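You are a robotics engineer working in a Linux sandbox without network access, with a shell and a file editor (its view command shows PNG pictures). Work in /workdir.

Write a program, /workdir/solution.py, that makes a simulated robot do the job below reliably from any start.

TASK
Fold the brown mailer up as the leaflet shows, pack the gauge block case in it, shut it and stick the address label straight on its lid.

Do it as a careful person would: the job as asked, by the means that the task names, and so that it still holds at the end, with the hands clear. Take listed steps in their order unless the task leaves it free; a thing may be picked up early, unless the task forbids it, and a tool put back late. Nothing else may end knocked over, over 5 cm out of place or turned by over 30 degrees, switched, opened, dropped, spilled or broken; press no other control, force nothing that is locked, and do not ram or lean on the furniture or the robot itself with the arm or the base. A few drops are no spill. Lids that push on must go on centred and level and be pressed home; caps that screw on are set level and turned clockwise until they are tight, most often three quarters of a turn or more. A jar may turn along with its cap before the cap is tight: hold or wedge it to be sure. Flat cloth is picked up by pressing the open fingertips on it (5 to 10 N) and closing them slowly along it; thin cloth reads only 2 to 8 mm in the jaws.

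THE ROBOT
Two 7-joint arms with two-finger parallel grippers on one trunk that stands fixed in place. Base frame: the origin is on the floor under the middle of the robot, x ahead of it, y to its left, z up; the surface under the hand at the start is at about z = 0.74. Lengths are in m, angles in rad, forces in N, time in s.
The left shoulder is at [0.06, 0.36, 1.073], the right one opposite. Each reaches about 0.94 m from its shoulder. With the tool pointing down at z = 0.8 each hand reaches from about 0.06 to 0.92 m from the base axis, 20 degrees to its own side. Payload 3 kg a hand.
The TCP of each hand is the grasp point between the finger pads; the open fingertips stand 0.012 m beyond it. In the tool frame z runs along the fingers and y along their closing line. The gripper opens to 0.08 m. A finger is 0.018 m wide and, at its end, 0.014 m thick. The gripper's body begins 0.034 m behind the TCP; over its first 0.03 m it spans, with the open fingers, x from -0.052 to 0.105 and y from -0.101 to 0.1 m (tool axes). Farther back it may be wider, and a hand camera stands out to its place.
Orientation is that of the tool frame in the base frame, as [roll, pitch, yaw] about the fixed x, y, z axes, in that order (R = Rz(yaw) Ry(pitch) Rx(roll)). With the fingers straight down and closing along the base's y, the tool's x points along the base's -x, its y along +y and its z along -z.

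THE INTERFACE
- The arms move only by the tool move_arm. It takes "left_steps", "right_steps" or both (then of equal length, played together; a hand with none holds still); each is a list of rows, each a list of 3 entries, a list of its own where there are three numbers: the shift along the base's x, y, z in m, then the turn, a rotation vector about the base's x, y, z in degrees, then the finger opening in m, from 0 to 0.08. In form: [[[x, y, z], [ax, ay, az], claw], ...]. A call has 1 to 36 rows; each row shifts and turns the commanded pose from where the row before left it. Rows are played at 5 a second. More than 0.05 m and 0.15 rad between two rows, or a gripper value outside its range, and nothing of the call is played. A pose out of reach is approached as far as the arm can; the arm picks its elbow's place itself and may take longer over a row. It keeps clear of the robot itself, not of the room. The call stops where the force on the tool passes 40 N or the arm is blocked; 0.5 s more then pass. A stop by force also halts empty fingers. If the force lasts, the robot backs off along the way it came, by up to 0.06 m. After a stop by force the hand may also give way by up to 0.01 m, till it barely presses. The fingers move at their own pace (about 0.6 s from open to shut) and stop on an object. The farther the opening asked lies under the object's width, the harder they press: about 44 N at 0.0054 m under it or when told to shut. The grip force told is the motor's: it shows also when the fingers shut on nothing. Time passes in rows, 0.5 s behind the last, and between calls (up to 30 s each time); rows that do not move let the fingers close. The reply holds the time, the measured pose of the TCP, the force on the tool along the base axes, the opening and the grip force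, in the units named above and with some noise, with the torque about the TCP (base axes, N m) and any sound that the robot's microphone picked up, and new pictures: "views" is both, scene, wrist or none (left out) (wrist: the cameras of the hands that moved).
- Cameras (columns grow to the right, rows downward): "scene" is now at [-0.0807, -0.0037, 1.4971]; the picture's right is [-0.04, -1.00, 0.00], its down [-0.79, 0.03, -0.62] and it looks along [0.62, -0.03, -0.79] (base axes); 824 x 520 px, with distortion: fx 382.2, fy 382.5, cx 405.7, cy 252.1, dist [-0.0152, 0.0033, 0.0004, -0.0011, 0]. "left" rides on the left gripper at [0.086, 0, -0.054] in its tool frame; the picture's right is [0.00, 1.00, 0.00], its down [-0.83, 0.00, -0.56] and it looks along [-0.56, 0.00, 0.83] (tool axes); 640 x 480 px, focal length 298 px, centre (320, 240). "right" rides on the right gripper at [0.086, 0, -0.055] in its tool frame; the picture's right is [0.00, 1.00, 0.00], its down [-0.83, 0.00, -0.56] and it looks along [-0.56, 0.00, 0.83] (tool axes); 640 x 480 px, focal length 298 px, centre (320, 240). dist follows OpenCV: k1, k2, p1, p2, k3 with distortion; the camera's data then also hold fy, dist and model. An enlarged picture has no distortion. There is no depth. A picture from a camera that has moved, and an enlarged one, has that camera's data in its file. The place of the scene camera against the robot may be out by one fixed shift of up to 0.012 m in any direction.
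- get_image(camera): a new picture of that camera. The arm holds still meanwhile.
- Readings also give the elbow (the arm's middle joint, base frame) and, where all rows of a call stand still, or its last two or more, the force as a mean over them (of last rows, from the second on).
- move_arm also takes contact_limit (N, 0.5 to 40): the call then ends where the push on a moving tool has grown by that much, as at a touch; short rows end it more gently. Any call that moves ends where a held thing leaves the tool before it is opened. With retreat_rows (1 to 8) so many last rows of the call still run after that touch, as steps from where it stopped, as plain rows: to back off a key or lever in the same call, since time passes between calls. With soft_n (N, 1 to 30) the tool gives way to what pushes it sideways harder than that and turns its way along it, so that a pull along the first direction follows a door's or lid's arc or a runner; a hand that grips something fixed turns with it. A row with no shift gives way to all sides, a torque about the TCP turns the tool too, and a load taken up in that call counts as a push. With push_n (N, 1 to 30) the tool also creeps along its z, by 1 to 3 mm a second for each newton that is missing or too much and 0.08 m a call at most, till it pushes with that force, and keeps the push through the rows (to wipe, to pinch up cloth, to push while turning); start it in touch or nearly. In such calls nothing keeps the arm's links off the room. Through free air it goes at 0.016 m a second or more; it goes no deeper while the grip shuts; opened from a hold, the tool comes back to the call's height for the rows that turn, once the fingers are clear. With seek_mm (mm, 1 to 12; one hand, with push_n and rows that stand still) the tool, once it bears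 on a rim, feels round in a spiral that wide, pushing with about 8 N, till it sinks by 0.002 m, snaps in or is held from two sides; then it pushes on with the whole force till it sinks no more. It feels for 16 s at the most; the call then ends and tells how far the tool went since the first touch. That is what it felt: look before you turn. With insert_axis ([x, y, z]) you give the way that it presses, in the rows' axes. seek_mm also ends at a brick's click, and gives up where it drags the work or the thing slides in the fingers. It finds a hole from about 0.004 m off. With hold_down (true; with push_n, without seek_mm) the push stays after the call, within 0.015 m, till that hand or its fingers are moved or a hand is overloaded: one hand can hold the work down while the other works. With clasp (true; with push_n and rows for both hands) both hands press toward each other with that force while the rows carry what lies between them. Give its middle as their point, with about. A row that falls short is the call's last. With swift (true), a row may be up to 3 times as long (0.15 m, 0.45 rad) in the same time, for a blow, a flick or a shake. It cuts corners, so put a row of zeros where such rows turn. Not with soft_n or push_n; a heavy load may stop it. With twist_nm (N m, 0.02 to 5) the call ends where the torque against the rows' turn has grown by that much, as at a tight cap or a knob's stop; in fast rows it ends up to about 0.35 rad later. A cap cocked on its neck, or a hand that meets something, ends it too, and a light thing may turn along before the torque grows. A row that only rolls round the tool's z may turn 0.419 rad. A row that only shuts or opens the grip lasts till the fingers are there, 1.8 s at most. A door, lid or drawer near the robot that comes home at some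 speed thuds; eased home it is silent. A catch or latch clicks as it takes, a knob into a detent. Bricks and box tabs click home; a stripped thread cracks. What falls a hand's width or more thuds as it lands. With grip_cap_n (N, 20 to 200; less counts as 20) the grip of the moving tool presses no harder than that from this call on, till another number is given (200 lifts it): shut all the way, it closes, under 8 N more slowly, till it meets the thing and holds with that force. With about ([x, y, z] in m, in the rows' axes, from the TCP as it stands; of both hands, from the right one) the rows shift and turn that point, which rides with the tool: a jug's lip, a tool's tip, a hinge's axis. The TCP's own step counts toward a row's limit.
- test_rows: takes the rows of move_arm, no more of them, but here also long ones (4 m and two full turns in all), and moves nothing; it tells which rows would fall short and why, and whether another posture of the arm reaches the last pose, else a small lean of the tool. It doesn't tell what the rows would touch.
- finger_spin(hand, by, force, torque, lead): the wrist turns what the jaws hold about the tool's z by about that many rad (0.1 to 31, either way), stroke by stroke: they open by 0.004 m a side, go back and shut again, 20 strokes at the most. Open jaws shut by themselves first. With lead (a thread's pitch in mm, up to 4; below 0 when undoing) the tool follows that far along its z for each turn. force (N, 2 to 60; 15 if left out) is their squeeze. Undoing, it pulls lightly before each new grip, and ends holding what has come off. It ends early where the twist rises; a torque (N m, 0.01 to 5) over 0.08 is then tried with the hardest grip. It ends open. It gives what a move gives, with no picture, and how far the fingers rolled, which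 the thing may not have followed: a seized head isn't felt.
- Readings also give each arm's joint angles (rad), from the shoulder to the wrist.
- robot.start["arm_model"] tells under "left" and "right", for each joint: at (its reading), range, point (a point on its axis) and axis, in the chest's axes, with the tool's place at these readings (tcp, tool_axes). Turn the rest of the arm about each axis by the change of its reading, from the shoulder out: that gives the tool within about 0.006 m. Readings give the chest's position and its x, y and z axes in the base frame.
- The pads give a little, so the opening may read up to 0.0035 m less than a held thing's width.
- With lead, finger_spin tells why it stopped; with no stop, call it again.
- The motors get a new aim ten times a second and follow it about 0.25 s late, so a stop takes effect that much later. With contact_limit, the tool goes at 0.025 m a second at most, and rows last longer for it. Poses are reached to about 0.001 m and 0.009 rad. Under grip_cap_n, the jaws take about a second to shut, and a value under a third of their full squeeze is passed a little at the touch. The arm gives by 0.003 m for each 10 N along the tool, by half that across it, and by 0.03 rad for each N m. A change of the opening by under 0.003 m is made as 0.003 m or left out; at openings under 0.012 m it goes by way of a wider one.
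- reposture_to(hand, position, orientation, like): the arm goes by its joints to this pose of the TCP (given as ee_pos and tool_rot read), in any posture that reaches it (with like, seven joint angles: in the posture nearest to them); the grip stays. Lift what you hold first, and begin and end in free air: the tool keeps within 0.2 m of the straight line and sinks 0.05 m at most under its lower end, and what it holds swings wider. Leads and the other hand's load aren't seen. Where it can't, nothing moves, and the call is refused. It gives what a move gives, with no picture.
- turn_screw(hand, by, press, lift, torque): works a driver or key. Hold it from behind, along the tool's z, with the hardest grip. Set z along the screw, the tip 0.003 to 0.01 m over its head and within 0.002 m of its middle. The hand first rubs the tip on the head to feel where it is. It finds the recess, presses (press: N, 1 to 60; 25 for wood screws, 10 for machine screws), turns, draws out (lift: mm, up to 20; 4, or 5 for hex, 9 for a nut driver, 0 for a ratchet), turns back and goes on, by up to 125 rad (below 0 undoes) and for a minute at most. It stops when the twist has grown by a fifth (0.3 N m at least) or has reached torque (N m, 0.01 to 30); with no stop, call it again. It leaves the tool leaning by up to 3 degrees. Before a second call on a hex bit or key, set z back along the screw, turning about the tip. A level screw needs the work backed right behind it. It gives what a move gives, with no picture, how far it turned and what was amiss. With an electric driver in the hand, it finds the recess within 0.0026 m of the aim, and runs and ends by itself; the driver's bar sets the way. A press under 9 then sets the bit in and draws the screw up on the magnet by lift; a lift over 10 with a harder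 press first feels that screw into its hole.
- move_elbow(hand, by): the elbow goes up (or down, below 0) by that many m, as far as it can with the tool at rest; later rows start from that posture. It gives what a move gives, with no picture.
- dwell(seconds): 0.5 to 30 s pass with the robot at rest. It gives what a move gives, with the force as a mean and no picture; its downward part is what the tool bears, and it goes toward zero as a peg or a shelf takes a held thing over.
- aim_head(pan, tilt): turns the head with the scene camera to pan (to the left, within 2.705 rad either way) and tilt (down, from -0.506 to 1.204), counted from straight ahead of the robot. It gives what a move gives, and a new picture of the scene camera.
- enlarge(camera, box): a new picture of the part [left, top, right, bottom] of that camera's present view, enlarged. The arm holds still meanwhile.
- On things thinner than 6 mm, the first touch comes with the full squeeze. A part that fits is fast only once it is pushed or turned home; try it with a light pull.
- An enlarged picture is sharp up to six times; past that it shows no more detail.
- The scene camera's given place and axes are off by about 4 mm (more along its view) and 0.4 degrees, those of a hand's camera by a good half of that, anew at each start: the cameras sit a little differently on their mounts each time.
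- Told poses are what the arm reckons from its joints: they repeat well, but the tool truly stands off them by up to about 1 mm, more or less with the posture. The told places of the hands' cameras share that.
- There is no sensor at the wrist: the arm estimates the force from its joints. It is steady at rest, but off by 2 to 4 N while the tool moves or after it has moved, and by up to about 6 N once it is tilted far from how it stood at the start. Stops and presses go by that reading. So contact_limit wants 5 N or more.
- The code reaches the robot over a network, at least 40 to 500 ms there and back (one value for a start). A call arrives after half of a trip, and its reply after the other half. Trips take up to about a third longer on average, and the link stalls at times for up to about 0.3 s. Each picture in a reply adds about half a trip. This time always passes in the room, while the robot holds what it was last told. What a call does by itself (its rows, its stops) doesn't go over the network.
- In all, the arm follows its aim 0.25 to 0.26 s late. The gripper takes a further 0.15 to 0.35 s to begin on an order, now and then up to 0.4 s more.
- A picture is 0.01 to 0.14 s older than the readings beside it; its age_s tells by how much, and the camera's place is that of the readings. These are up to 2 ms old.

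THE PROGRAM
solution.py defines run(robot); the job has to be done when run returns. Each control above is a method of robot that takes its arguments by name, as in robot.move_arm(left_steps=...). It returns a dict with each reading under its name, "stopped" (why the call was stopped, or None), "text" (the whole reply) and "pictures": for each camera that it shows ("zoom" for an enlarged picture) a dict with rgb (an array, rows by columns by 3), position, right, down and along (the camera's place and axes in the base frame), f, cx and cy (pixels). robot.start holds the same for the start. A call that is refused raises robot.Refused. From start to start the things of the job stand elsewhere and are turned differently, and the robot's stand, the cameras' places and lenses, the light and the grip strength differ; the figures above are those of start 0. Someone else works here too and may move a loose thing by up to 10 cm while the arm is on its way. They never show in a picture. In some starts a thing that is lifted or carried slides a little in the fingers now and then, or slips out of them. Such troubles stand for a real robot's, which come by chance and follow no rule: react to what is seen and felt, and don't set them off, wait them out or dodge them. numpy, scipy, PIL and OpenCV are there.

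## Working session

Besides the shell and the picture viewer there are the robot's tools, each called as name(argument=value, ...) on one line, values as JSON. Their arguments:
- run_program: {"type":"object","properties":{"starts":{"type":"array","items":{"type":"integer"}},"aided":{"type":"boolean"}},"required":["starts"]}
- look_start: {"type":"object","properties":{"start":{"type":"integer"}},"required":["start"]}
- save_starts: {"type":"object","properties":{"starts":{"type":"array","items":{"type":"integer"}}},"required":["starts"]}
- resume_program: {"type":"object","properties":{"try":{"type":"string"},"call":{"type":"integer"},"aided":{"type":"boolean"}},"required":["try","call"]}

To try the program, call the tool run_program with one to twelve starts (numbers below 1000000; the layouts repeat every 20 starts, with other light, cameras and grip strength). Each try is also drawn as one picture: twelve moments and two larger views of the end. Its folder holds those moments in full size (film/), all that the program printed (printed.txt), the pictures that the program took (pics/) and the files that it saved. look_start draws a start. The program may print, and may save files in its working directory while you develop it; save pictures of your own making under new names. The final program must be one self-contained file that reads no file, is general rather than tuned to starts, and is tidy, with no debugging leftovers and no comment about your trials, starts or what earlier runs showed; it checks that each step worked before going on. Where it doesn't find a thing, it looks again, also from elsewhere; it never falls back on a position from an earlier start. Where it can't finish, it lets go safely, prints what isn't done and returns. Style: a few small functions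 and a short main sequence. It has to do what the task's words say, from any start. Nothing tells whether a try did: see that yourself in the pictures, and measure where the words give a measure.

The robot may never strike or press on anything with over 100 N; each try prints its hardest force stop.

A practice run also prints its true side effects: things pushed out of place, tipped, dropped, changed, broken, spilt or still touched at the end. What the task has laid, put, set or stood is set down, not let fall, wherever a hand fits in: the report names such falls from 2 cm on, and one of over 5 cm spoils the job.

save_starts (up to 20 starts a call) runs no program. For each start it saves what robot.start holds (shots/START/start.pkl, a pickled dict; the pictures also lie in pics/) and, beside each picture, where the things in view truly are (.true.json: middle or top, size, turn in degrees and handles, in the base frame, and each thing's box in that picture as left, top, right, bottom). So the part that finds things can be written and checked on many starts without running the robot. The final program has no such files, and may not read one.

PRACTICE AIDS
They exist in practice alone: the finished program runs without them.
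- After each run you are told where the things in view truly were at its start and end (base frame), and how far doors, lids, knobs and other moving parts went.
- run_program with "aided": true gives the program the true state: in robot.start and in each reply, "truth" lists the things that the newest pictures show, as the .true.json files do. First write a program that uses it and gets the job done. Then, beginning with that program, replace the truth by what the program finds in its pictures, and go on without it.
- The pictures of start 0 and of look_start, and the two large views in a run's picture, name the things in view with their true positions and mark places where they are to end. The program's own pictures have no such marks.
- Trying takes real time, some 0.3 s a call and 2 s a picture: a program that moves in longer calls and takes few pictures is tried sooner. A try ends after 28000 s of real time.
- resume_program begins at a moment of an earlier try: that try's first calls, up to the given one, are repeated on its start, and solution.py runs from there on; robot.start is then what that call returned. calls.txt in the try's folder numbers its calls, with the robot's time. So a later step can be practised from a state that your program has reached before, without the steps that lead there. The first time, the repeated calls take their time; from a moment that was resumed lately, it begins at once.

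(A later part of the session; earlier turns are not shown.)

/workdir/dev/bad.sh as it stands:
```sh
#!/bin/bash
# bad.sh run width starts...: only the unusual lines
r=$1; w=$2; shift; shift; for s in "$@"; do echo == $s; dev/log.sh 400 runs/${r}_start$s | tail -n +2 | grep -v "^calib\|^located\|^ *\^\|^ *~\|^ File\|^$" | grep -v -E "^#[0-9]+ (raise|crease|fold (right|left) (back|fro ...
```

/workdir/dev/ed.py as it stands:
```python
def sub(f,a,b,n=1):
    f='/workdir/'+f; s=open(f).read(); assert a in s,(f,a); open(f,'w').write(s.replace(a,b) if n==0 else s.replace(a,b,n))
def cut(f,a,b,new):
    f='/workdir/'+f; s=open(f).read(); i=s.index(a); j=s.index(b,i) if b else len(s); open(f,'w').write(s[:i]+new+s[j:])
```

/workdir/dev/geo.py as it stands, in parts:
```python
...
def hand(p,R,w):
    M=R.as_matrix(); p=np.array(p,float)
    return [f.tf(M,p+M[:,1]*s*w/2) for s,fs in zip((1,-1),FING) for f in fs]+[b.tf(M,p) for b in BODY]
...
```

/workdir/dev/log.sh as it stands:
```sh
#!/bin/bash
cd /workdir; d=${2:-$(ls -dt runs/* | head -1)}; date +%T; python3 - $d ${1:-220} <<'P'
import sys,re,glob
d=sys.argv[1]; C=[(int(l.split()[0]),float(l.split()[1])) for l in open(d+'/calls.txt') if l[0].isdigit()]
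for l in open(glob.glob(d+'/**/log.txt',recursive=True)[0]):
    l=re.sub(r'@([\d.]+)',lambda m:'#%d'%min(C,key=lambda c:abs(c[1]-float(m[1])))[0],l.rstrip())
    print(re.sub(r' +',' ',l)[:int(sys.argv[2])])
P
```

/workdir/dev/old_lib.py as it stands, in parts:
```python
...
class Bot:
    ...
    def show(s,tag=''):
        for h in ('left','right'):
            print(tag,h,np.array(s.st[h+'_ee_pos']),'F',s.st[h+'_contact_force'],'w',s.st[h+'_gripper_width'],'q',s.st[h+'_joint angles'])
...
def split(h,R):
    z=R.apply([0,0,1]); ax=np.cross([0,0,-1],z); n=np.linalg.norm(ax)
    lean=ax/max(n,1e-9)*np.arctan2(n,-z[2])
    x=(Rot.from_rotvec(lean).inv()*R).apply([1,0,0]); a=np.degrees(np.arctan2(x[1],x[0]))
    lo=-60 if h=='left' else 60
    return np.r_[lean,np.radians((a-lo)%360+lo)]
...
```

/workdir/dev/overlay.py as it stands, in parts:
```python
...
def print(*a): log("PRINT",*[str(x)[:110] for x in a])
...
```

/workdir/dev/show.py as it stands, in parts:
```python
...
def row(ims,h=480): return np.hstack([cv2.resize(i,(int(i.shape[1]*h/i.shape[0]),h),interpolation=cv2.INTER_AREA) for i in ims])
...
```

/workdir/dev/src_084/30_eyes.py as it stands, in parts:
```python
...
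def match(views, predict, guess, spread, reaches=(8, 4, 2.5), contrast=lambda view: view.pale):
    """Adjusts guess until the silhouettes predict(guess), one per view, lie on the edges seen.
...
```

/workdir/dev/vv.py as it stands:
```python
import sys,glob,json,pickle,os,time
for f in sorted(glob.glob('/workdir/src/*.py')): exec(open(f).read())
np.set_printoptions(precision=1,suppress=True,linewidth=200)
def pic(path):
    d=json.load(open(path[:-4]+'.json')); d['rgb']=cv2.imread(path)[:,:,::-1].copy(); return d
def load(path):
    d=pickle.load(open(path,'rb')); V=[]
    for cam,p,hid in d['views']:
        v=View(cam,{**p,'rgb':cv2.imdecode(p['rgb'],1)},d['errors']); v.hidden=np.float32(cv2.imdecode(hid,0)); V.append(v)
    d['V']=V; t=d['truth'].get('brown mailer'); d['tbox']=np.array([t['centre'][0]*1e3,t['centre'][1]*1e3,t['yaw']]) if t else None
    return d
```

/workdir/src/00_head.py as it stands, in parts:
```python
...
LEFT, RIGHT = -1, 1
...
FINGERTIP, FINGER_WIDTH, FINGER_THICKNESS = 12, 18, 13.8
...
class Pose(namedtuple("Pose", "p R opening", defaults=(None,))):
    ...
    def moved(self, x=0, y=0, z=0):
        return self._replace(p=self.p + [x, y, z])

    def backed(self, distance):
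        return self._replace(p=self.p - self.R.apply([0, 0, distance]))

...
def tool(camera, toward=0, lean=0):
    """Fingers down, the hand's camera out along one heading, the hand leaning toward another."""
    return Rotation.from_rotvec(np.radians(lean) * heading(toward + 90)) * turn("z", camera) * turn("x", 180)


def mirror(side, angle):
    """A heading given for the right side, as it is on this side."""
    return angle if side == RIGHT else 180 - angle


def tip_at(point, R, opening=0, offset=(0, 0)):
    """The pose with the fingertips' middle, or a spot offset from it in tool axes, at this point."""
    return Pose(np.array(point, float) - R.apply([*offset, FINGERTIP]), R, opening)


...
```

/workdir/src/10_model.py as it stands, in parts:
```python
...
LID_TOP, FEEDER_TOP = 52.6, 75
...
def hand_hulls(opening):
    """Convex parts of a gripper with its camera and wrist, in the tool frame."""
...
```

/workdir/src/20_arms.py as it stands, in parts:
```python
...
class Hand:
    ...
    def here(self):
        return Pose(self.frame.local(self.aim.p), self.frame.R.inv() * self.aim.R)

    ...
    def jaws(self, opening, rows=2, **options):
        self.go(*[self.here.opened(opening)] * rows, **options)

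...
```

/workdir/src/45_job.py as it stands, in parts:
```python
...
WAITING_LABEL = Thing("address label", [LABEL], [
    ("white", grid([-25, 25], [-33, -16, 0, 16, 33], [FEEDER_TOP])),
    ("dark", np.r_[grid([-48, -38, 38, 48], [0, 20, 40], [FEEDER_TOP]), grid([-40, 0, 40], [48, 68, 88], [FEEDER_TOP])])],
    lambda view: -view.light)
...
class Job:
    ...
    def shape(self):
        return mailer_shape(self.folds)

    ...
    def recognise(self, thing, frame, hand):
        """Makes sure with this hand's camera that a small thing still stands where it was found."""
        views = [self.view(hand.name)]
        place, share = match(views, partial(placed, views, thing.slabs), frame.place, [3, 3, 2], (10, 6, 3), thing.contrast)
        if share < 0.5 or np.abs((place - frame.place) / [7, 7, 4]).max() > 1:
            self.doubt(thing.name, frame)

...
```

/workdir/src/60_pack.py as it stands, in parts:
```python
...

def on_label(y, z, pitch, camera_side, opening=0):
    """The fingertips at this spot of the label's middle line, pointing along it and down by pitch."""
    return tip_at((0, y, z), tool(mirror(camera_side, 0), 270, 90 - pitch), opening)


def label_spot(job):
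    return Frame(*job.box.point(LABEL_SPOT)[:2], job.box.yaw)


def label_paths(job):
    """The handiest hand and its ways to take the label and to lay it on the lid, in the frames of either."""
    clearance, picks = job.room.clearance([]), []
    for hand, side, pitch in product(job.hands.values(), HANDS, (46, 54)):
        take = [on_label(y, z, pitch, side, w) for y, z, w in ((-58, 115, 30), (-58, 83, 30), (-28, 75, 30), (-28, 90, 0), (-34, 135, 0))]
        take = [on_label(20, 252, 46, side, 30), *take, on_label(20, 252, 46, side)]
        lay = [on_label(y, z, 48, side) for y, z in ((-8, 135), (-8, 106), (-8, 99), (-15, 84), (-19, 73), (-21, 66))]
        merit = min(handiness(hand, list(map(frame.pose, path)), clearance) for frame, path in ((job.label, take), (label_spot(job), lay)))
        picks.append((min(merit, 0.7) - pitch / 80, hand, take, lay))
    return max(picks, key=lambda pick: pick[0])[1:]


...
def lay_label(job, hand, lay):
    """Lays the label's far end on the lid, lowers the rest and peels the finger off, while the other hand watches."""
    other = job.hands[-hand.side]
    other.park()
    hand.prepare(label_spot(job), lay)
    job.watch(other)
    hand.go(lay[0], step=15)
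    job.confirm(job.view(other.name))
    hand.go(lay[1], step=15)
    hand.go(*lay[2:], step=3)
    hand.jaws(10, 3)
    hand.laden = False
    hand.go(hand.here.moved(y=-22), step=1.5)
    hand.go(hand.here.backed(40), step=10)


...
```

```bash
cd /workdir; dev/bad.sh 085 170 40 42 43 | grep -v "^ *File"
```

```text
== 40
 confirm raise front wall 0.67
OUT 0 27 27 27 27 27 27 27 27 27 27 27 27 27 27 27 24 27 27 24! 24 27 24!!
OUT 20 27 27 27 27 27 27 27 27 27 27 27 27 27 27 27 27 27 27 27 27 27 27
OUT -12 27 27 27 27 27 27 27 27 27 27 27 27 27 27 27 27 27 27 27 27 27 27
#690 >> stopped in row 18 (left hand): the held thing left the tool
#694 >> stopped in row 7 (left hand): the held thing left the tool
#702 >> heard: click, click
#715 roll left wall: LOW=90 LWT=80 LIW=99 err [-0.1 -0.8 -0.2] F 24
#768 >> heard: click, click
#781 roll right wall: ROW=89 RWT=86 RIW=93 err [-0.2 -0.4 0.6] F 23
#808 fold right wing: RLW=92 err [ 0 -0.4 -0.4] F 9
#835 fold left wing: LLW=95 err [ 0.5 -0.5 -0.2] F 6
#858 pack case: moved err [ 0.5 -0.4 0.4] F 4
 dragged
 slide -4.06 true [-0.6 0.2 -0.5] 1
 slide -5.88 true [-1.1 0.2 -0.6] 39
#904 pack case: moved err [0.4 0.2 0.4] F 11
#919 MOVED gauge block case [0.541, 0.029, 0.755] 109.00 -> [0.541, 0.006, 0.757] 85.00 3 [0.4774, 0.0449, 0.7861] [0.3998, -0.42, 1.0397]
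#948 fold tuck flap: L=1 TF=62 err [-0.3 1 0.4] F 6
 #952 r [ 560.4 -190.9 300.1] f [-1.3 0 -1.6] w 79.90 L=1 TF=62 FW=90 [531 10 -90]
 #954 l [560.4 208.8 300 ] f [-1.1 -0.1 0.3] w 30.00 L=1 TF=62 FW=90 [531 10 -90]
 #956 l [480.2 24.5 136.1] f [-1.8 -2.9 0.3] w 30.00 L=0 TF=76 FW=90 [531 10 -90]
 #958 l [480.8 24.7 97.8] f [-1.3 -1.8 4.4] w 30.00 L=-4 TF=145 FW=90 [531 10 -90]
 #959 l [480.9 45.5 39.5] f [-0.4 -1.9 0.7] w 30.00 L=-7 TF=145 FW=90 [533 10 -90]
 #960 l [480.6 45.5 39.3] f [-0.3 -1.5 0 ] w 2.70 L=-4 TF=145 FW=90 [533 10 -90]
 #961 l [480.7 45.5 39.3] f [-0.3 -1.4 0 ] w 2.70 L=-4 TF=145 FW=90 [533 10 -90]
#962 MOVED gauge block case [0.544, 0.007, 0.755] 84.00 -> [0.503, 0.01, 0.758] 101.00 3 [0.4306, 0.028, 0.786] [0.4002, -0.4199, 1.0405]
 #962 l [430.6 28 46 ] f [-0.3 -2.9 -5.1] w 2.70 L=-2 TF=145 FW=88 [491 9 -73]
 #963 l [430.3 27.9 41 ] f [-0.6 -1.9 -2 ] w 2.70 L=-2 TF=145 FW=89 [491 9 -73]
 #964 l [430.3 27.9 41 ] f [-0.5 -2.1 -2.2] w 2.70 L=-2 TF=145 FW=89 [491 9 -73]
 #965 l [430.4 28 39.7] f [-0.4 -2.2 -0.4] w 29.70 L=-3 TF=145 FW=90 [491 9 -73]
 #966 l [436.2 8.4 96.7] f [ 0.2 -1.8 -0.4] w 29.70 L=-6 TF=42 FW=90 [491 9 -73]
 #967 l [436.8 8.5 259.4] f [ 0.8 -2.2 -0.1] w 29.70 L=-0 TF=58 FW=90 [491 9 -73]
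 #968 l [436.5 8.2 259.5] f [-0.6 -1.4 0.2] w 79.70 L=-0 TF=58 FW=90 [491 9 -73]
 #970 r [ 400.1 -419.9 300.5] f [-0.7 2.1 0 ] w 79.90 L=-0 TF=58 FW=90 [491 9 -73]
 #975 l [-192.4 88.1 300 ] f [-0.4 1 0.9] w 49.70 L=-0 TF=58 FW=90 [491 9 -73]
 #977 r [190.1 -28.7 299.8] f [-0.8 -1.3 -0.5] w 40.00 L=-0 TF=58 FW=90 [491 9 -73]
 #979 l [ -0.3 106.9 202.7] f [-0.2 0.8 2.3] w 49.70 L=-0 TF=58 FW=90 [491 9 -73]
 #981 l [ -0.6 107.7 162.9] f [ 0.9 0.1 -0.3] w 49.70 L=-0 TF=58 FW=90 [491 9 -73]
 #982 l [ -0.2 72 113.7] f [1.3 1.4 0.9] w 49.70 L=-0 TF=58 FW=90 [491 9 -73]
 #983 r [ 0.5 -7 238.8] f [ 0.1 -0.7 -0.2] w 40.00 L=-0 TF=58 FW=90 [491 9 -73]
 #984 r [ 0.3 21.2 186.2] f [-1.6 -2.4 1.6] w 40.00 L=-3 TF=66 FW=90 [491 9 -73]
#985 BOX JUMP [0.491, 0.009, 0.741] -73.00 -> [0.478, 0.006, 0.741] -73.00 [0.5521, 0.0284, 0.8536] [0.5055, 0.0133, 0.8958]
#985 MOVED gauge block case [0.503, 0.009, 0.755] 101.00 -> [0.489, 0.006, 0.755] 101.00 0 [0.5521, 0.0284, 0.8536] [0.5055, 0.0133, 0.8958]
 #985 l [ -0.8 63.6 113.6] f [0.7 0.8 1.6] w 49.70 r [ 0 14.6 155.8] f [ 1.8 -1.1 8.1] w 40.00 L=2 TF=117 FW=90 [478 6 -73]
#986 BOX JUMP [0.478, 0.006, 0.741] -73.00 -> [0.465, 0.002, 0.741] -73.00 [0.5172, 0.0173, 0.8345] [0.4449, -0.0054, 0.831]
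#986 MOVED gauge block case [0.489, 0.006, 0.755] 101.00 -> [0.476, 0.002, 0.755] 101.00 0 [0.5172, 0.0173, 0.8345] [0.4449, -0.0054, 0.831]
 #986 l [-0.4 27 94.5] f [1.4 3.6 8.4] w 49.70 r [ 0.2 -48.8 91 ] f [ 0.1 -0.6 1.6] w 40.00 L=14 TF=82 FW=90 [465 2 -73]
 follow [ -1.1 -28.1] 0.09 true [ -1 -27.4] -0.02 L=14 TF=82
#989 MOVED gauge block case [0.476, 0.002, 0.755] 101.00 -> [0.444, -0.007, 0.755] 101.00 0 [0.485, 0.008, 0.8216] [0.4129, -0.0132, 0.8078]
 #989 l [ 0.2 21.5 81.6] f [-1.2 6.7 16.3] w 49.70 r [ -0.7 -53.6 67.8] f [ 0.2 -6.7 7.1] w 40.00 L=23 TF=129 FW=90 [433 -7 -73]
#990 BOX JUMP [0.433, -0.007, 0.741] -73.00 -> [0.415, -0.013, 0.741] -73.00 [0.4798, 0.007, 0.8136] [0.3856, -0.0223, 0.8259]
#990 MOVED gauge block case [0.444, -0.007, 0.755] 101.00 -> [0.427, -0.013, 0.755] 101.00 0 [0.4798, 0.007, 0.8136] [0.3856, -0.0223, 0.8259]
 #990 r [ -0.1 -82.4 85.9] f [-1.2 -1.9 0.4] w 40.00 L=16 TF=82 FW=90 [415 -13 -73]
 #991 l [-0.3 14.4 55 ] f [0.4 1.1 2.9] w 49.70 L=22 TF=76 FW=90 [415 -13 -73]
 #993 l [ 0.1 17.3 77.2] f [0.7 0.7 0.5] w 49.70 L=14 TF=84 FW=90 [414 -13 -73]
 #994 l [ -0.5 17.8 258.8] f [ 1.5 -0.2 0.9] w 49.70 L=11 TF=85 FW=90 [414 -13 -73]
 #995 r [ 0.8 -81.9 260.7] f [ 0.3 -1.4 0.2] w 40.00 L=9 TF=76 FW=90 [414 -13 -73]
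 #996 l [481 7.4 258.8] f [ 1.4 -1.1 0.3] w 79.70 L=9 TF=76 FW=90 [414 -13 -73]
 #998 r [386.1 -22.3 260.3] f [-1.3 0.3 0.5] w 79.90 L=9 TF=76 FW=90 [414 -13 -73]
 #1003 l [492.7 210.6 300 ] f [ 0.8 -1.1 2.2] w 79.70 L=9 TF=76 FW=90 [414 -13 -73]
 #1005 r [ 493.2 -189.5 299.9] f [-1.8 1.3 -1.4] w 79.90 L=9 TF=76 FW=90 [414 -13 -73]
#1006 shut lid: L=9 TF=76 err [-0.2 -0.8 0.1] F 18
 #1010 l [-191 89 299.7] f [1.3 0.2 1.5] w 49.70 L=9 TF=76 FW=90 [414 -13 -73]
 #1012 r [191 -29.2 299.8] f [-2.3 -1.6 0.4] w 40.00 L=9 TF=76 FW=90 [414 -13 -73]
 #1014 l [ 0.1 89.6 204.8] f [0.8 0.2 2 ] w 49.70 L=9 TF=76 FW=90 [414 -13 -73]
 #1016 l [ -0 89.5 164.9] f [0.1 1.3 0.1] w 49.70 L=9 TF=76 FW=90 [414 -13 -73]
 #1017 l [ 0.3 59.6 112.5] f [-0.1 0.9 0 ] w 49.70 L=9 TF=76 FW=90 [414 -13 -73]
 #1018 r [ -0.8 -33.2 222.7] f [-1.1 -1.3 -0.3] w 40.00 L=9 TF=76 FW=90 [414 -13 -73]
 #1019 r [ -0.5 -4.4 170.2] f [-0.3 -2 1.4] w 40.00 L=9 TF=76 FW=90 [414 -13 -73]
 #1020 l [ -0 52.5 110.9] f [-0.2 2.6 0.2] w 49.70 r [ -0.7 -13.2 138.8] f [-0.8 -2.2 3 ] w 40.00 L=14 TF=111 FW=90 [414 -13 -73]
 #1021 l [-0.2 26.5 93.5] f [-0.6 0.3 6.5] w 49.70 r [ -0.6 -49.7 91.2] f [-1.1 -3 0.2] w 40.00 L=47 TF=117 FW=90 [413 -14 -73]
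 follow [ 0.5 -0.5] -0.15 true [ 0 -0.8] -0.10 L=47 TF=117
 #1024 l [-0.2 17 76.7] f [ 0.9 3.5 10.1] w 49.70 r [ -0.3 -53.2 65.7] f [-0.4 -4.9 -0.6] w 40.00 L=70 TF=126 FW=90 [413 -14 -73]
 #1025 r [ -0.3 -82.2 85.4] f [-0.8 -0.1 0.7] w 40.00 L=72 TF=102 FW=90 [413 -14 -73]
 #1026 l [-0.2 14.2 63.9] f [-6.7 -0.9 27.1] w 49.70 L=91 TF=88 FW=89 [413 -14 -73]
 #1028 l [ 0.3 17.5 77.1] f [ 1 -0.2 -0.9] w 49.70 L=91 TF=88 FW=89 [413 -14 -73]
 #1029 l [ 0.1 18.1 259.1] f [1.3 0.2 0.4] w 49.70 L=91 TF=88 FW=89 [413 -14 -73]
 #1030 r [ -0.5 -82.5 260.3] f [-1.1 -0.9 0.9] w 40.00 L=91 TF=88 FW=89 [413 -14 -73]
 #1031 l [430.3 -9.4 259.2] f [ 0.6 -0.2 -0.7] w 79.70 L=91 TF=88 FW=89 [413 -14 -73]
 #1033 r [334.4 -37.8 259.9] f [-1.3 -0.4 1.4] w 79.90 L=91 TF=88 FW=89 [413 -14 -73]
#1034 shut lid: L=91 TF=88 err [-0.5 -0.6 0.2] F 28
PRINT stick the label on: the address label seems to have been moved
 at stick_label:1538 take_label:1508 recognise:1770 FW=89 BW=92 L=91 TF=88 LBE=89 LFE=89 LOW=90 LWT=79 LIW=100 LLW=95 RBE=89 RFE=89 ROW=89 RWT=86 RIW=93 RLW=92 [413 -14 -
#1063 stick label on: moved err [-0.5 -0.6 0.2] F 4
 label left [-1.7 -2.5 40.4] -73.00 -73 52 w 0.30
#1101 stick label on: moved err [-0.5 -0.5 0.2] F 27
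 label on lid (array([20.6, 3.6]), np.float64(0.1))
END addre [20.8 3.1 51 ] 0.00 3 gauge [ 3.2 10.5 15 ] -6.00 0 L=90 TF=89 FW=89 BW=91
#1121 press label down: L=92 err [-0 -1.3 0.1] F 17
 label on lid (array([19.8, 0.4]), np.float64(0.4))
END addre [21.1 4 50 ] 0.00 3 gauge [ 4.2 10.2 15 ] -6.00 0 L=92 TF=88 FW=89 BW=91
 at FW=89 BW=91 L=92 TF=88 LBE=89 LFE=89 LOW=90 LWT=79 LIW=100 LLW=95 RBE=89 RFE=89 ROW=89 RWT=86 RIW=93 RLW=92 [413 -13 -73] [-190.8 88.5 300.5] [-0.6 -0.6 1.4] [192.1 -
END addre [21.1 4 50 ] 0.00 3 gauge [ 4.2 10.2 15 ] -6.00 0 L=92 TF=88 FW=89 BW=91
== 42
 ease None left 0.18 1
OUT 0 26 26 26 26 26 26 26 26 26 26 26 26 26 26 26 26 26 26 26 26 26 26
OUT 20 26 26 26 26 26 26 26 26 26 26 26 26 26 26 26 26 26 26 26 26 26 26
OUT -12 26 26 26 26 26 26 26 26 26 26 26 26 26 26 26 26 26 26 26 26 26 26
#632 >> stopped in row 18 (left hand): the held thing left the tool
#635 >> stopped in row 11 (left hand): the held thing left the tool
#644 >> heard: click, click
#657 roll left wall: LOW=89 LWT=82 LIW=97 err [-0.6 0.8 -0.4] F 23
#687 >> heard: click, click
#700 roll right wall: ROW=89 RWT=87 RIW=92 err [-0.6 0.6 -0.2] F 28
#727 fold right wing: RLW=95 err [-0.9 0.5 -0.3] F 7
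#754 fold left wing: LLW=95 err [-0.9 0.5 0 ] F 6
#777 pack case: moved err [-0.6 0.9 -0 ] LOW90+7 F 8
 slide 1.26 true [ 3 -0.4 0.3] 0
#796 BOX JUMP [0.471, 0.024, 0.741] -73.00 -> [0.448, 0.064, 0.741] -79.00 [0.4001, 0.4199, 1.0402] [0.4082, -0.0295, 0.8713]
 confirm pack case 0.12
PRINT pack the case: the mailer seems to have been moved
 at pack_case:1452 confirm:1790 FW=90 BW=90 LBE=89 LFE=89 LOW=90 LWT=82 LIW=97 LLW=94 RBE=89 RFE=89 ROW=89 RWT=87 RIW=92 RLW=95 [453 62 -75] [-398.3 48.2 300.2] [-0.5 -1.
#816 pack case: moved err [-0.5 1.1 -0.3] F 4
#840 pack case: moved err [-0.8 0.1 0.5] F 3
#857 >> heard: thud
#857 >> stopped in row 7 (right hand): the held thing left the tool
PRINT pack the case: stopped in row 7 (right hand): the held thing left the tool; the commanded pose is no
 at pack_case:1448 FW=90 BW=90 LBE=89 LFE=89 LOW=90 LWT=82 LIW=97 LLW=94 RBE=89 RFE=89 ROW=89 RWT=87 RIW=92 RLW=94 [511 60 -80] [-373.8 -42.6 300 ] [ 0.1 -1.4 1.3] [358 2
#874 pack case: moved err [-0.7 0.1 0.5] F 3
 slide 0.14 true [ 2.1 -0.7 0.2] 0
#894 BOX JUMP [0.511, 0.06, 0.741] -80.00 -> [0.492, 0.101, 0.741] -84.00 [0.3999, 0.42, 1.04] [0.4415, 0.0146, 0.8714]
 confirm pack case 0.14
#896 >> heard: thud
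#896 >> stopped in row 33 (right hand): the held thing left the tool
PRINT pack the case: stopped in row 33 (right hand): the held thing left the tool; the commanded pose is n
 at pack_case:1459 put_back:1471 FW=90 BW=90 LBE=89 LFE=89 LOW=90 LWT=82 LIW=97 LLW=94 RBE=89 RFE=89 ROW=89 RWT=87 RIW=92 RLW=95 [495 100 -82] [-373.9 -42.7 300 ] [ 0.5 -
#913 pack case: moved err [-0.3 0.4 0.1] F 4
 slide -0.07 true [ 2.7 -0.2 1.2] 0
#933 BOX JUMP [0.495, 0.1, 0.741] -82.00 -> [0.485, 0.134, 0.741] -84.00 [0.4001, 0.4201, 1.0399] [0.4244, 0.0569, 0.8708]
 confirm pack case 0.21
PRINT pack the case: the mailer seems to have been moved
 at pack_case:1452 confirm:1790 FW=90 BW=90 LBE=89 LFE=89 LOW=90 LWT=82 LIW=97 LLW=94 RBE=89 RFE=89 ROW=89 RWT=87 RIW=92 RLW=95 [490 131 -81] [-330 -48.6 299.8] [ 1.3 -2.
#953 pack case: moved err [-1 1.2 0.5] F 4
#977 pack case: moved err [-0.3 0.5 0.3] F 3
 slide 1.42 true [ 3.5 -0.6 -0.4] 0
#996 BOX JUMP [0.511, 0.076, 0.741] -80.00 -> [0.493, 0.116, 0.741] -86.00 [0.4002, 0.4204, 1.0402] [0.4419, 0.0304, 0.8713]
 confirm pack case 0.15
PRINT pack the case: the mailer seems to have been moved
 at pack_case:1452 confirm:1790 FW=90 BW=90 LBE=89 LFE=89 LOW=90 LWT=82 LIW=97 LLW=94 RBE=89 RFE=89 ROW=89 RWT=87 RIW=92 RLW=95 [497 114 -84] [-357.6 -47.5 300.3] [ 0.9 -
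#1016 pack case: moved err [-0.7 0.7 0.6] F 4
GAVE UP pack the case every try to pack the case failed
 at FW=90 BW=90 LBE=89 LFE=89 LOW=90 LWT=82 LIW=97 LLW=94 RBE=89 RFE=89 ROW=89 RWT=87 RIW=92 RLW=94 [497 114 -84] [-160.6 62.8 299.6] [ 1.2 -0.7 0.3] [236 16.6 300.3] [-1
END addre [-125.2 205.2 75 ] 5.00 0 gauge [411.2 276.5 12 ] 64.00 0 L=0 TF=1 FW=90 BW=90
== 43
#297 >> left hand out of reach, : row 3 (row 3: the arm would meet the robot's body; short by 0.015 m and 0.0 rad)
Traceback (most recent call last):
<run_path>.OutOfReach: left hand out of reach, approached as far as the arm can: row 3 (row 3: the arm would meet the robot's body; short by 0.015 m and 0.0 rad)
 at pinches:1832 FW=87 LFE=-18 RFE=-18 [ 304 55 -104] [-40.2 -55.7 66.8] [2.1 0.4 0.5] [437.4 205 300.1] [ 0.9 -2.3 -0.1]
#301 >> left hand out of reach, : row 1 (row 1: the arm would meet the robot's body; short by 0.01 m and 0.0 rad)
#307 >> left hand out of reach, : row 1 (row 1: the arm would meet the robot's body; short by 0.01 m and 0.0 rad)
#311 >> left hand out of reach, : row 1 (row 1: the arm would meet the robot's body; short by 0.027 m and 0.0 rad)
#313 >> left hand out of reach, : row 1 (row 1: the arm would meet the robot's body; short by 0.028 m and 0.0 rad)
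#315 >> left hand out of reach, : row 1 (row 1: the arm would meet the robot's body; short by 0.028 m and 0.0 rad)
#317 >> left hand out of reach, : row 1 (row 1: the arm would meet the robot's body; short by 0.027 m and 0.0 rad)
#319 >> left hand out of reach, : row 1 (row 1: the arm would meet the robot's body; short by 0.028 m and 0.0 rad)
#321 >> left hand out of reach, : row 1 (row 1: the arm would meet the robot's body; short by 0.028 m and 0.0 rad)
#406 crease back wall: moved err [ 0.4 1 -0.3] BW15-9 0.66 F 4
 confirm crease back wall 0.49
PRINT crease the back wall: the mailer seems to have been moved
 at crease_back:1078 prepare:894 approach:899 confirm:1790 FW=86 BW=15 LFE=-18 RFE=-18 [ 401 41 -103] [-157 -0.4 57.7] [-2.5 -1 0.6] [ 10.3 258.9 259.6] [ 1.7 -0.1 0.7]
#630 >> stopped in row 18 (left hand): the held thing left the tool
#641 >> stopped in row 1 (left hand): the held thing left the tool
#647 >> heard: click, click
#661 roll left wall: LOW=89 LWT=88 LIW=91 err [ 1 -0.4 -0 ] F 28
#713 >> heard: click, click
#726 roll right wall: ROW=89 RWT=83 RIW=96 err [ 1.1 0.3 -0.4] F 25
#753 fold right wing: RLW=93 err [ 1.6 -0.4 -0.5] F 6
#780 fold left wing: LLW=95 err [ 1.4 -0.6 -0.4] F 10
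#803 pack case: moved err [ 2 0.2 -0.2] F 3
 slide -9.69 true [-3.7 0.3 -0.1] 0
 slide -7.58 true [-1.6 -0.6 0.6] 38
#833 pack case: moved err [2.4 1.1 0.1] F 8
#854 fold tuck flap: L=2 TF=63 err [1.7 0.8 0.1] F 6
 #858 l [-193.7 75 299.8] f [-2.5 2.4 -0.2] w 50.00 L=2 TF=63 FW=90 [490 127 -77]
 #860 r [195.5 -15.7 300.2] f [-0.1 0 0.8] w 40.00 L=2 TF=63 FW=90 [490 127 -77]
 #862 l [ 0.2 106.5 204.1] f [-0.3 1.4 -0.7] w 50.00 L=2 TF=63 FW=90 [490 127 -77]
 #864 l [ 0.8 106.2 163.7] f [-1.4 1.4 -0.1] w 50.00 L=2 TF=63 FW=90 [490 127 -77]
 #865 l [ 0.4 71.4 114.9] f [-2.9 -0.2 -1.3] w 50.00 L=2 TF=63 FW=90 [490 127 -77]
 #866 r [ -0.2 -9 237.2] f [-0.5 -4.2 -0.2] w 40.00 L=2 TF=63 FW=90 [490 127 -77]
 #867 r [ 0.4 19.3 184.6] f [ 2.3 -5.2 -0.5] w 40.00 L=2 TF=63 FW=90 [490 127 -77]
 #868 l [ 0.1 63.6 114.9] f [-1.1 -1.1 -0.1] w 50.00 r [ 0.1 12.3 154.2] f [ 0.1 -3.3 4.3] w 39.80 L=8 TF=110 FW=90 [490 127 -77]
#869 MOVED gauge block case [0.502, 0.126, 0.755] 97.00 -> [0.512, 0.128, 0.755] 95.00 0 [0.5168, 0.134, 0.8328] [0.4434, 0.1164, 0.8306]
 #869 l [-0.3 25.9 92.8] f [-0.5 3.6 1.2] w 50.00 r [ 0.2 -49.6 90.6] f [ 0.3 -5.2 2.4] w 40.00 L=52 TF=108 FW=90 [496 129 -77]
 follow [0 0] 0.00 true [-0.2 4.5] -0.07 L=52 TF=108
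 #872 l [-0.4 17.4 76.7] f [-2.9 5.8 7.1] w 49.80 r [ 0.7 -53.6 64.3] f [ 0.9 -7.1 -2.4] w 40.00 L=72 TF=111 FW=90 [497 130 -77]
 #873 r [ 0.4 -82 85.6] f [ 0 -3.1 -1.3] w 40.00 L=74 TF=101 FW=90 [496 129 -77]
 #874 l [-0.3 14.8 63.7] f [-5.5 0.5 25.4] w 50.00 L=92 TF=88 FW=89 [496 129 -77]
 #876 l [-0.4 17.9 78.1] f [-0.9 1.9 -0.4] w 50.00 L=92 TF=88 FW=89 [496 129 -77]
 #877 l [ -0.6 18.1 259.9] f [-0.7 1.9 -0.7] w 50.00 L=92 TF=88 FW=89 [496 129 -77]
 #878 r [ 0.6 -82.8 260.3] f [-0.6 -2.9 -0.5] w 40.00 L=92 TF=88 FW=89 [496 129 -77]
 #879 l [509.1 132.4 259.5] f [ 1.8 1.4 -0.3] w 80.00 L=92 TF=88 FW=89 [496 129 -77]
 #881 r [412.2 108.8 260 ] f [-3.5 0.7 -0.1] w 80.00 L=92 TF=88 FW=89 [496 129 -77]
#882 shut lid: L=92 TF=88 err [2 1.1 0.1] F 26
PRINT stick the label on: the address label seems to have been moved
 at stick_label:1538 take_label:1508 recognise:1770 FW=89 BW=91 L=92 TF=88 LBE=90 LFE=89 LOW=89 LWT=87 LIW=92 LLW=95 RBE=89 RFE=89 ROW=90 RWT=83 RIW=96 RLW=91 [496 129 -7
#911 stick label on: moved err [2 1.3 0.1] F 5
 label left [-3.1 -2.3 41.6] -77.00 -77 52 w 0.40
#949 stick label on: moved err [2.3 1.2 0 ] F 25
 ease stick label on left -9.17 7
PRINT stick the label on: reposture_to was refused: it found no way there; nothing moved
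 at stick_label:1538 take_label:1506 prepare:1681 prepare:370 FW=89 BW=91 L=92 TF=88 LBE=90 LFE=89 LOW=89 LWT=87 LIW=92 LLW=95 RBE=89 RFE=89 ROW=90 RWT=83 RIW=96 RLW=91 [
#1000 stick label on: moved err [2.3 1.3 0.1] F 5
 ease stick label on left -9.13 7
PRINT stick the label on: reposture_to was refused: it found no way there; nothing moved
 at stick_label:1538 take_label:1506 prepare:1681 prepare:370 FW=89 BW=91 L=92 TF=88 LBE=90 LFE=89 LOW=89 LWT=87 LIW=92 LLW=95 RBE=89 RFE=89 ROW=90 RWT=83 RIW=96 RLW=91 [
#1051 stick label on: moved err [2.2 1.2 0 ] F 4
 ease stick label on left -9.72 7
PRINT stick the label on: reposture_to was refused: it found no way there; nothing moved
 at stick_label:1538 take_label:1506 prepare:1681 prepare:370 FW=89 BW=91 L=92 TF=88 LBE=90 LFE=89 LOW=89 LWT=87 LIW=92 LLW=95 RBE=89 RFE=89 ROW=90 RWT=83 RIW=96 RLW=91 [
#1102 stick label on: moved err [2.4 1.2 0 ] F 5
GAVE UP stick the label on every try to stick the label on failed
 at FW=89 BW=91 L=92 TF=88 LBE=90 LFE=89 LOW=89 LWT=87 LIW=92 LLW=95 RBE=89 RFE=89 ROW=90 RWT=83 RIW=96 RLW=91 [496 129 -77] [-195 74.7 300.1] [2.3 0.7 2.6] [194.4 -15.4 
END addre [-321 -65.5 256 ] -13.00 90 gauge [ 4.6 15.4 15 ] -8.00 0 L=92 TF=88 FW=89 BW=91
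```

```bash
cd /workdir; d=runs/085_start43; ls $d $d/film | head -40 | tr '\n' ' '; echo; sed -n '925,950p' $d/calls.txt | cut -c1-170; cat dev/show.py | head -30; python3 - <<'E'
import pickle,glob
for r in(40,43):
  for f in sorted(glob.glob(f'/workdir/runs/085_start{r}/**/look*.pkl',recursive=True)):
    d=pickle.load(open(f,'rb'))
    if 'label' in d['tag'] or 'follow' in d['tag']: print(r,f.split('/',4)[-1],d['tag'],d['clock'])
E
```

```text
runs/085_start43: calls.txt film film.png log.txt look01.pkl look02.pkl look03.pkl look04.pkl look05.pkl look06.pkl look07.pkl look08.pkl look09.pkl look10.pkl look11.pkl look12.pkl look13.pkl look14.pkl look15.pkl look16.pkl look17.pkl look18.pkl look19.pkl look20.pkl look21.pkl look22.pkl look23.pkl look24.pkl look25.pkl look26.pkl look27.pkl look28.pkl look29.pkl look30.pkl look31.pkl look32.pkl look33.pkl look34.pkl look35.pkl 
925 1522.5 s get_image
926 1523.9 s move_arm
927 1526.0 s move_arm
928 1527.7 s move_arm
929 1529.3 s move_arm
930 1533.2 s move_arm
931 1535.2 s move_arm
932 1536.1 s move_arm
933 1537.0 s reposture_to
934 1537.9 s move_arm
935 1539.8 s reposture_to
936 1540.7 s move_arm
937 1543.5 s reposture_to
938 1545.8 s move_arm
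939 1545.9 s get_image
940 1547.1 s move_arm
941 1551.0 s move_arm
942 1552.5 s move_arm
943 1556.1 s move_arm
944 1557.5 s move_arm
945 1559.4 s move_arm
946 1560.9 s move_arm
947 1563.5 s reposture_to
948 1564.4 s move_arm
949 1565.3 s reposture_to
950 1565.5 s enlarge
# show.py look.pkl [out]: three views with the true shape drawn
exec(open('/workdir/dev/vv.py').read())
def draw(v,slabs,col=(0,255,0),img=None):
    img=v.picture['rgb'][:,:,::-1].copy() if img is None else img
    for s in slabs:
        px=v.project(s)
        for f in (0,1): cv2.polylines(img,[np.int32(np.clip(px[:,f]-.5,-1e4,1e4)*8)],True,col,1,cv2.LINE_AA,3)
    return img
def row(ims,h=480): return np.hstack([cv2.resize(i,(int(i.shape[1]*h/i.shape[0]),h),interpolation=cv2.INTER_AREA) for i in ims])
if __name__=='__main__':
    rows=[]
    for p in sys.argv[1:]:
        d=load(p); F=Frame(*d['tbox']); S=[F.point(s) for s in mailer_shape(d['tfolds']).values()]
        rows.append(row([v.picture['rgb'][:,:,::-1] for v in d['V']]))
    w=max(r.shape[1] for r in rows)
    cv2.imwrite('/workdir/dev/m.png',np.vstack([np.pad(r,((0,0),(0,w-r.shape[1]),(0,0))) for r in rows]))
40 look60.pkl follow 1658.8
40 look63.pkl follow 1728.0
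40 look65.pkl recognise address label 1778.6
40 look66.pkl stick label on 1799.6
40 look67.pkl recognise address label 1814.9
40 look68.pkl confirm stick label on 1837.4
40 look69.pkl stick label on 1857.6
40 look70.pkl label on lid 1857.6
40 look71.pkl confirm press label down 1869.1
40 look72.pkl press label down 1900.4
40 look73.pkl label on lid 1900.4
43 look49.pkl follow 1431.1
43 look51.pkl recognise address label 1483.0
43 look52.pkl stick label on 1505.2
43 look53.pkl recognise address label 1522.3
43 look54.pkl confirm stick label on 1545.8
43 look55.pkl stick label on 1565.3
43 look56.pkl stick label on 1624.0
43 look57.pkl stick label on 1686.0
43 look58.pkl stick label on 1747.2
```

```bash
cd /workdir; cat dev/vv.py; sed -n 1,25p dev/v8.py; python3 - <<'E'
exec(open("/workdir/dev/show.py").read().split("\nif __name__")[0])
L=lambda r,n:load(f'/workdir/runs/085_start{r}/look{n}.pkl')
im=lambda v:v.picture['rgb'][:,:,::-1]
a=[im(L(43,51)['V'][0]),im(L(43,54)['V'][0]),im(L(43,55)['V'][1])]; b=[im(L(40,65)['V'][0]),im(L(40,68)['V'][0]),im(L(40,73)['V'][0])]
rows=[row(a,400),row(b,400)]; w=max(r.shape[1] for r in rows)
cv2.imwrite('/workdir/dev/m.png',np.vstack([np.pad(r,((0,0),(0,w-r.shape[1]),(0,0))) for r in rows]))
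E
```

```text
import sys,glob,json,pickle,os,time
for f in sorted(glob.glob('/workdir/src/*.py')): exec(open(f).read())
np.set_printoptions(precision=1,suppress=True,linewidth=200)
def pic(path):
    d=json.load(open(path[:-4]+'.json')); d['rgb']=cv2.imread(path)[:,:,::-1].copy(); return d
def load(path):
    d=pickle.load(open(path,'rb')); V=[]
    for cam,p,hid in d['views']:
        v=View(cam,{**p,'rgb':cv2.imdecode(p['rgb'],1)},d['errors']); v.hidden=np.float32(cv2.imdecode(hid,0)); V.append(v)
    d['V']=V; t=d['truth'].get('brown mailer'); d['tbox']=np.array([t['centre'][0]*1e3,t['centre'][1]*1e3,t['yaw']]) if t else None
    return d
exec(open('/workdir/dev/show.py').read().split("if __name__")[0])
def looks(pat,tag):
    for f in sorted(glob.glob(pat+'/look*.pkl')):
        if pickle.load(open(f,'rb'))['tag']==tag: yield f,load(f)
def hp(d,h): p,r,w=d['hands'][h]; return Pose(p,Rotation.from_rotvec(r),w)
def sheet(rows,scale=1):
    w=max(r.shape[1] for r in rows); im=np.vstack([np.pad(r,((0,0),(0,w-r.shape[1]),(0,0))) for r in rows]); cv2.imwrite('/workdir/dev/m.png',cv2.resize(im,None,fx=scale,fy=scale,interpolation=cv2.INTER_AREA))
if __name__=='__main__':
    ims=[]
    for s in (29,4,25,1):
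        f,d=next(looks(f'runs/083_start{s}','slide')); v=d['V'][0]; pose=hp(d,'right')
        P=pose.p+(pose.R*CASE_GRIP.R.inv()).apply((PLATE-[0,0,12]).reshape(-1,3)-CASE_GRIP.p).reshape(-1,2,3)
        ims.append(np.vstack([draw(v,[P])[240:,190:450],np.uint8(255*np.dstack([v.hidden,v.plate,v.maroon]))[240:,190:450]]))
    a=next(looks('runs/083_start29','label near'))[1]['V']; b=next(looks('runs/083_start29','label held'))[1]['V']
    sheet([np.hstack(ims),row([v.picture['rgb'][:,:,::-1] for v in (a[0],b[1],b[2])],260)])
```

View /workdir/dev/m.png

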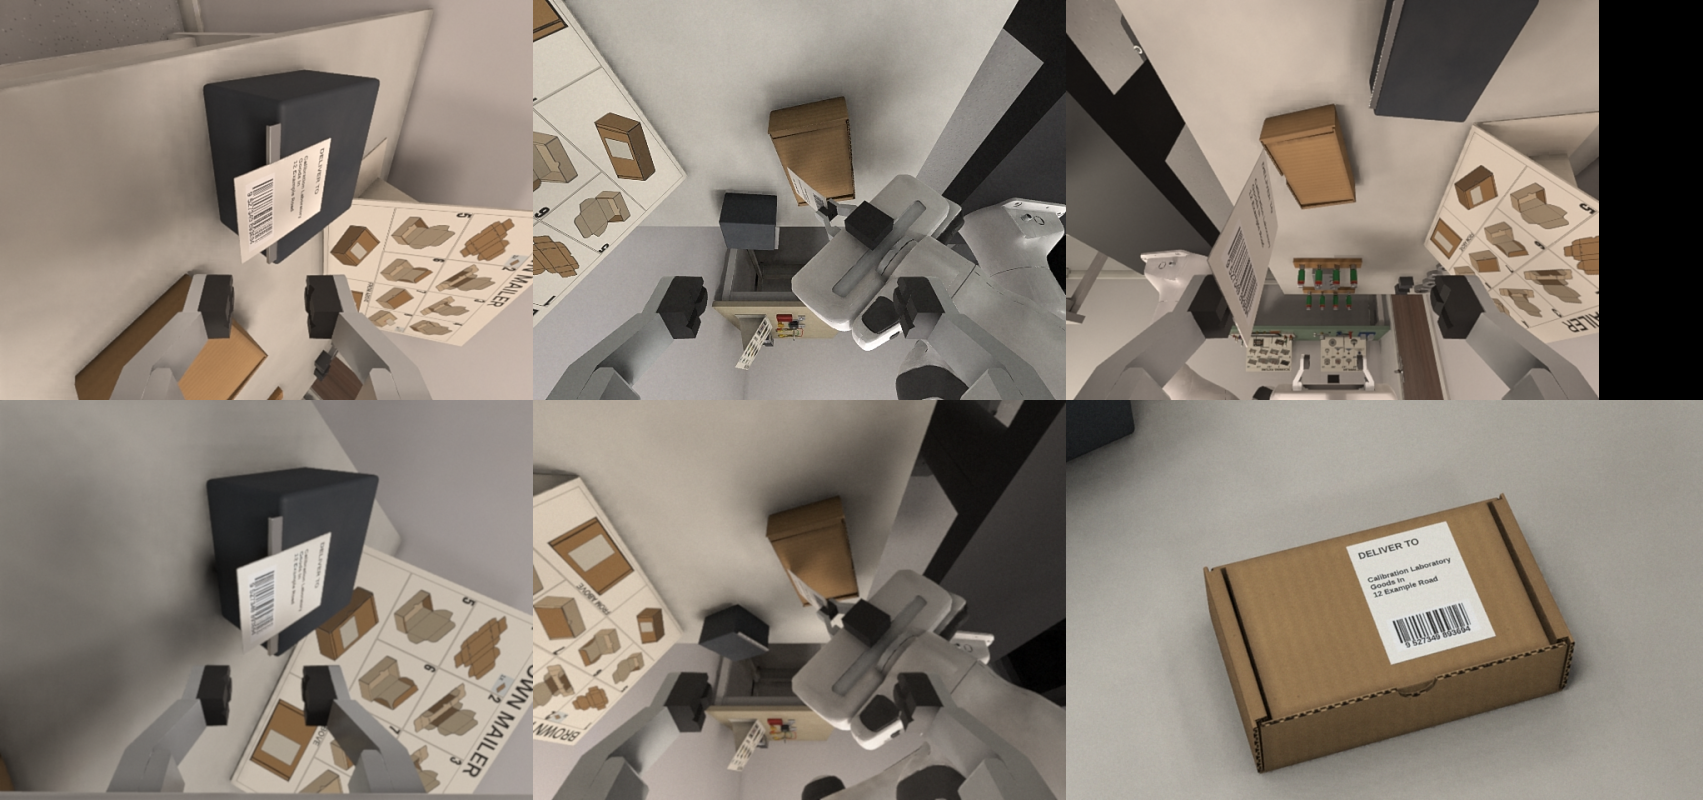

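```bash
cd /workdir; cat > dev/e11.py <<'E'
exec(open("/workdir/dev/v8.py").read().split("\nif __name__")[0])
from scipy.spatial import cKDTree, ConvexHull
rng=np.random.default_rng(0)
def dense(h):
    H=ConvexHull(h); P=[]
    for t in h[H.simplices]:
        n=int(np.linalg.norm(np.cross(t[1]-t[0],t[2]-t[0]))/2/14)+2; w=rng.dirichlet([.6]*3,n); P.append(w@t)
    return np.concatenate(P+[h])
D0=np.concatenate([dense(h) for h in hand_hulls(0)]); D10=np.concatenate([dense(h) for h in hand_hulls(10)])
for cs in(LEFT,RIGHT):
    lay=[on_label(-21,66,48,cs).moved(x=19)]
    T=cKDTree(np.concatenate([p.R.apply(D10)+p.p for p in lay])); res=[]
    for cam in range(0,360,30):
      for tw in range(0,100,15):
        for lean in(20,30,40,50):
            p=tip_at((19+10,24,56),tool(cam,tw,lean)); P=p.R.apply(D0[::2])+p.p
            body=P[np.linalg.norm(P-p.p,axis=1)>30]; over=(abs(body[:,0])<92)&(abs(body[:,1])<58)
            res.append((round(min(T.query(P,distance_upper_bound=60)[0].min(),60)),round(min(body[:,2].min(),(body[over,2].min()-53))),cam,tw,lean))
    res=[r for r in res if r[0]>=14 and r[1]>10]
    print('lay camera',cs)
    for lean in(20,30,40): print(lean,*[f'{c}/{t}:{g}' for g,z,c,t,l in res if l==lean])
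E
time python3 dev/e11.py; python3 - <<'E'
exec(open("/workdir/dev/v8.py").read().split("\nif __name__")[0])
for r,n in((43,51),(43,53),(40,65),(40,67)):
    d=load(f'/workdir/runs/085_start{r}/look{n}.pkl'); V=d['V']; t=d['truth']['address label']; th=WAITING_LABEL
    for c in(th.contrast,lambda v:-v.white):
        place,share=match(V,partial(placed,V,th.slabs),d['frame'],[3,3,2],(10,6,3),c); print(r,place-d['frame'],round(share,2),end=' | ')
    print('loc err',d['frame']-[t['centre'][0]*1e3,t['centre'][1]*1e3,t['yaw']])
E
```

```text
lay camera -1
20
30
40 30/30:14 30/45:16 30/60:22 30/75:22 60/45:17 60/60:19 60/75:18 60/90:20 90/45:20 90/60:17 90/75:20 90/90:22 120/75:16 120/90:20 210/75:20 300/75:16
lay camera 1
20
30
40 30/45:15 30/60:22 30/75:22 60/45:17 60/60:19 60/75:18 60/90:20 90/45:19 90/60:17 90/75:20 90/90:22 120/75:16 120/90:20 210/75:20 300/75:16
43 [-2.7 -3.3  0.7] 0.41 | 43 [-2.7 -3.2 -0.2] 0.41 | loc err [ 2.2  2.6 -0.6]
43 [-2.7 -3.2  0.5] 0.46 | 43 [-2.7 -3.1 -0. ] 0.41 | loc err [ 2.2  2.5 -0.9]
40 [-2.  -1.7  0.2] 0.41 | 40 [-1.8 -1.5 -0.2] 0.44 | loc err [-1.1  1.1  0.2]
40 [-2.  -1.8  0. ] 0.43 | 40 [-1.8 -1.6 -0.2] 0.44 | loc err [-1.1  1.1  0.1]
real	0m5.631s
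user	0m5.555s
sys	0m0.136s
```

```bash
cd /workdir; python3 - <<'E'
import sys; sys.path.insert(0,'dev')
from ed import *
cut('src/60_pack.py','def on_label','def label_spot','''def on_label(y, z, pitch, camera_side, opening=0, edge=0):
    """The fingertips (or a spot edge mm above them) over the label's middle line, pointing along it and down by pitch."""
    return tip_at((0, y, z), tool(mirror(camera_side, 0), 270, 90 - pitch), opening, (0, -camera_side * edge))


''')
sub('src/60_pack.py','''        lay = [on_label(y, z, 48, side) for y, z in ((-8, 135), (-8, 106), (-8, 99), (-15, 84), (-19, 73), (-21, 66))]
''','''        lay = [on_label(y, z, 48, side) for y, z in ((-11, 135), (-11, 106), (-11, 99), (-18, 84), (-22, 73), (-24, 66))]
        lay += [on_label(-25, 64, 75, side), on_label(-22, 65, 105, side)]
        lay += [on_label(22, z, 105, side, w, w / 2 + FINGER_THICKNESS) for z, w in ((54, 32), (LID_TOP - 5.5, 32), (LID_TOP - 5.5, 76))]
''')
sub('src/60_pack.py','''    hand.go(*lay[2:], step=3)
    hand.jaws(10, 3)
    hand.laden = False
    hand.go(hand.here.moved(y=-22), step=1.5)
    hand.go(hand.here.backed(40), step=10)
''','''    hand.go(*lay[2:8], step=3)
    hand.laden = False
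    go = partial(hand.go, yielding=True)
''')
sub('src/45_job.py','share < 0.5 or np.abs((place','share < 0.3 or np.abs((place')
E
python3 - <<'E'
exec(open("/workdir/dev/v8.py").read().split("\nif __name__")[0])
for cs in(-1,1):
    p=on_label(22,54,105,cs,32,30); print(cs,p.p,p.R.apply([0,0,1]),[p.p+p.R.apply([0,s*30,12]) for s in(-1,1)])
E
cat dev/state.py; ls runs/085_start43/state* | tail -8
```

```text
-1 [-0.  -3.9 73.4] [-0.  -0.3 -1. ] [array([ -0. , -36. ,  69.5]), array([ 0., 22., 54.])]
1 [ 0.  -3.9 73.4] [-0.  -0.3 -1. ] [array([ 0., 22., 54.]), array([  0. , -36. ,  69.5])]
import sys,glob,pickle,base64
a=sys.argv[1].split(':'); d=glob.glob(f'/workdir/runs/{int(a[0]):03d}_'+('start'+a[1] if a[1:] else '*'))[0]
t=[float(l.split()[1]) for l in open(d+'/calls.txt') if l.split()[0]==sys.argv[2]][0]
f=max((float(x.split('state_')[1][:-4]),x) for x in glob.glob(d+'/**/state_*.pkl',recursive=True) if float(x.split('state_')[1][:-4])<=t+.2)[1]
s=pickle.load(open(f,'rb')); s['arm_model']=pickle.load(open('/workdir/shots/0/start.pkl','rb'))['arm_model']
print(f'STATES[{t}]=',repr(sys.argv[1]),',',base64.b64encode(pickle.dumps(s)))
runs/085_start43/state_622.7.pkl
runs/085_start43/state_683.4.pkl
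runs/085_start43/state_718.3.pkl
runs/085_start43/state_765.9.pkl
runs/085_start43/state_817.5.pkl
runs/085_start43/state_854.8.pkl
runs/085_start43/state_902.7.pkl
runs/085_start43/state_955.7.pkl
```

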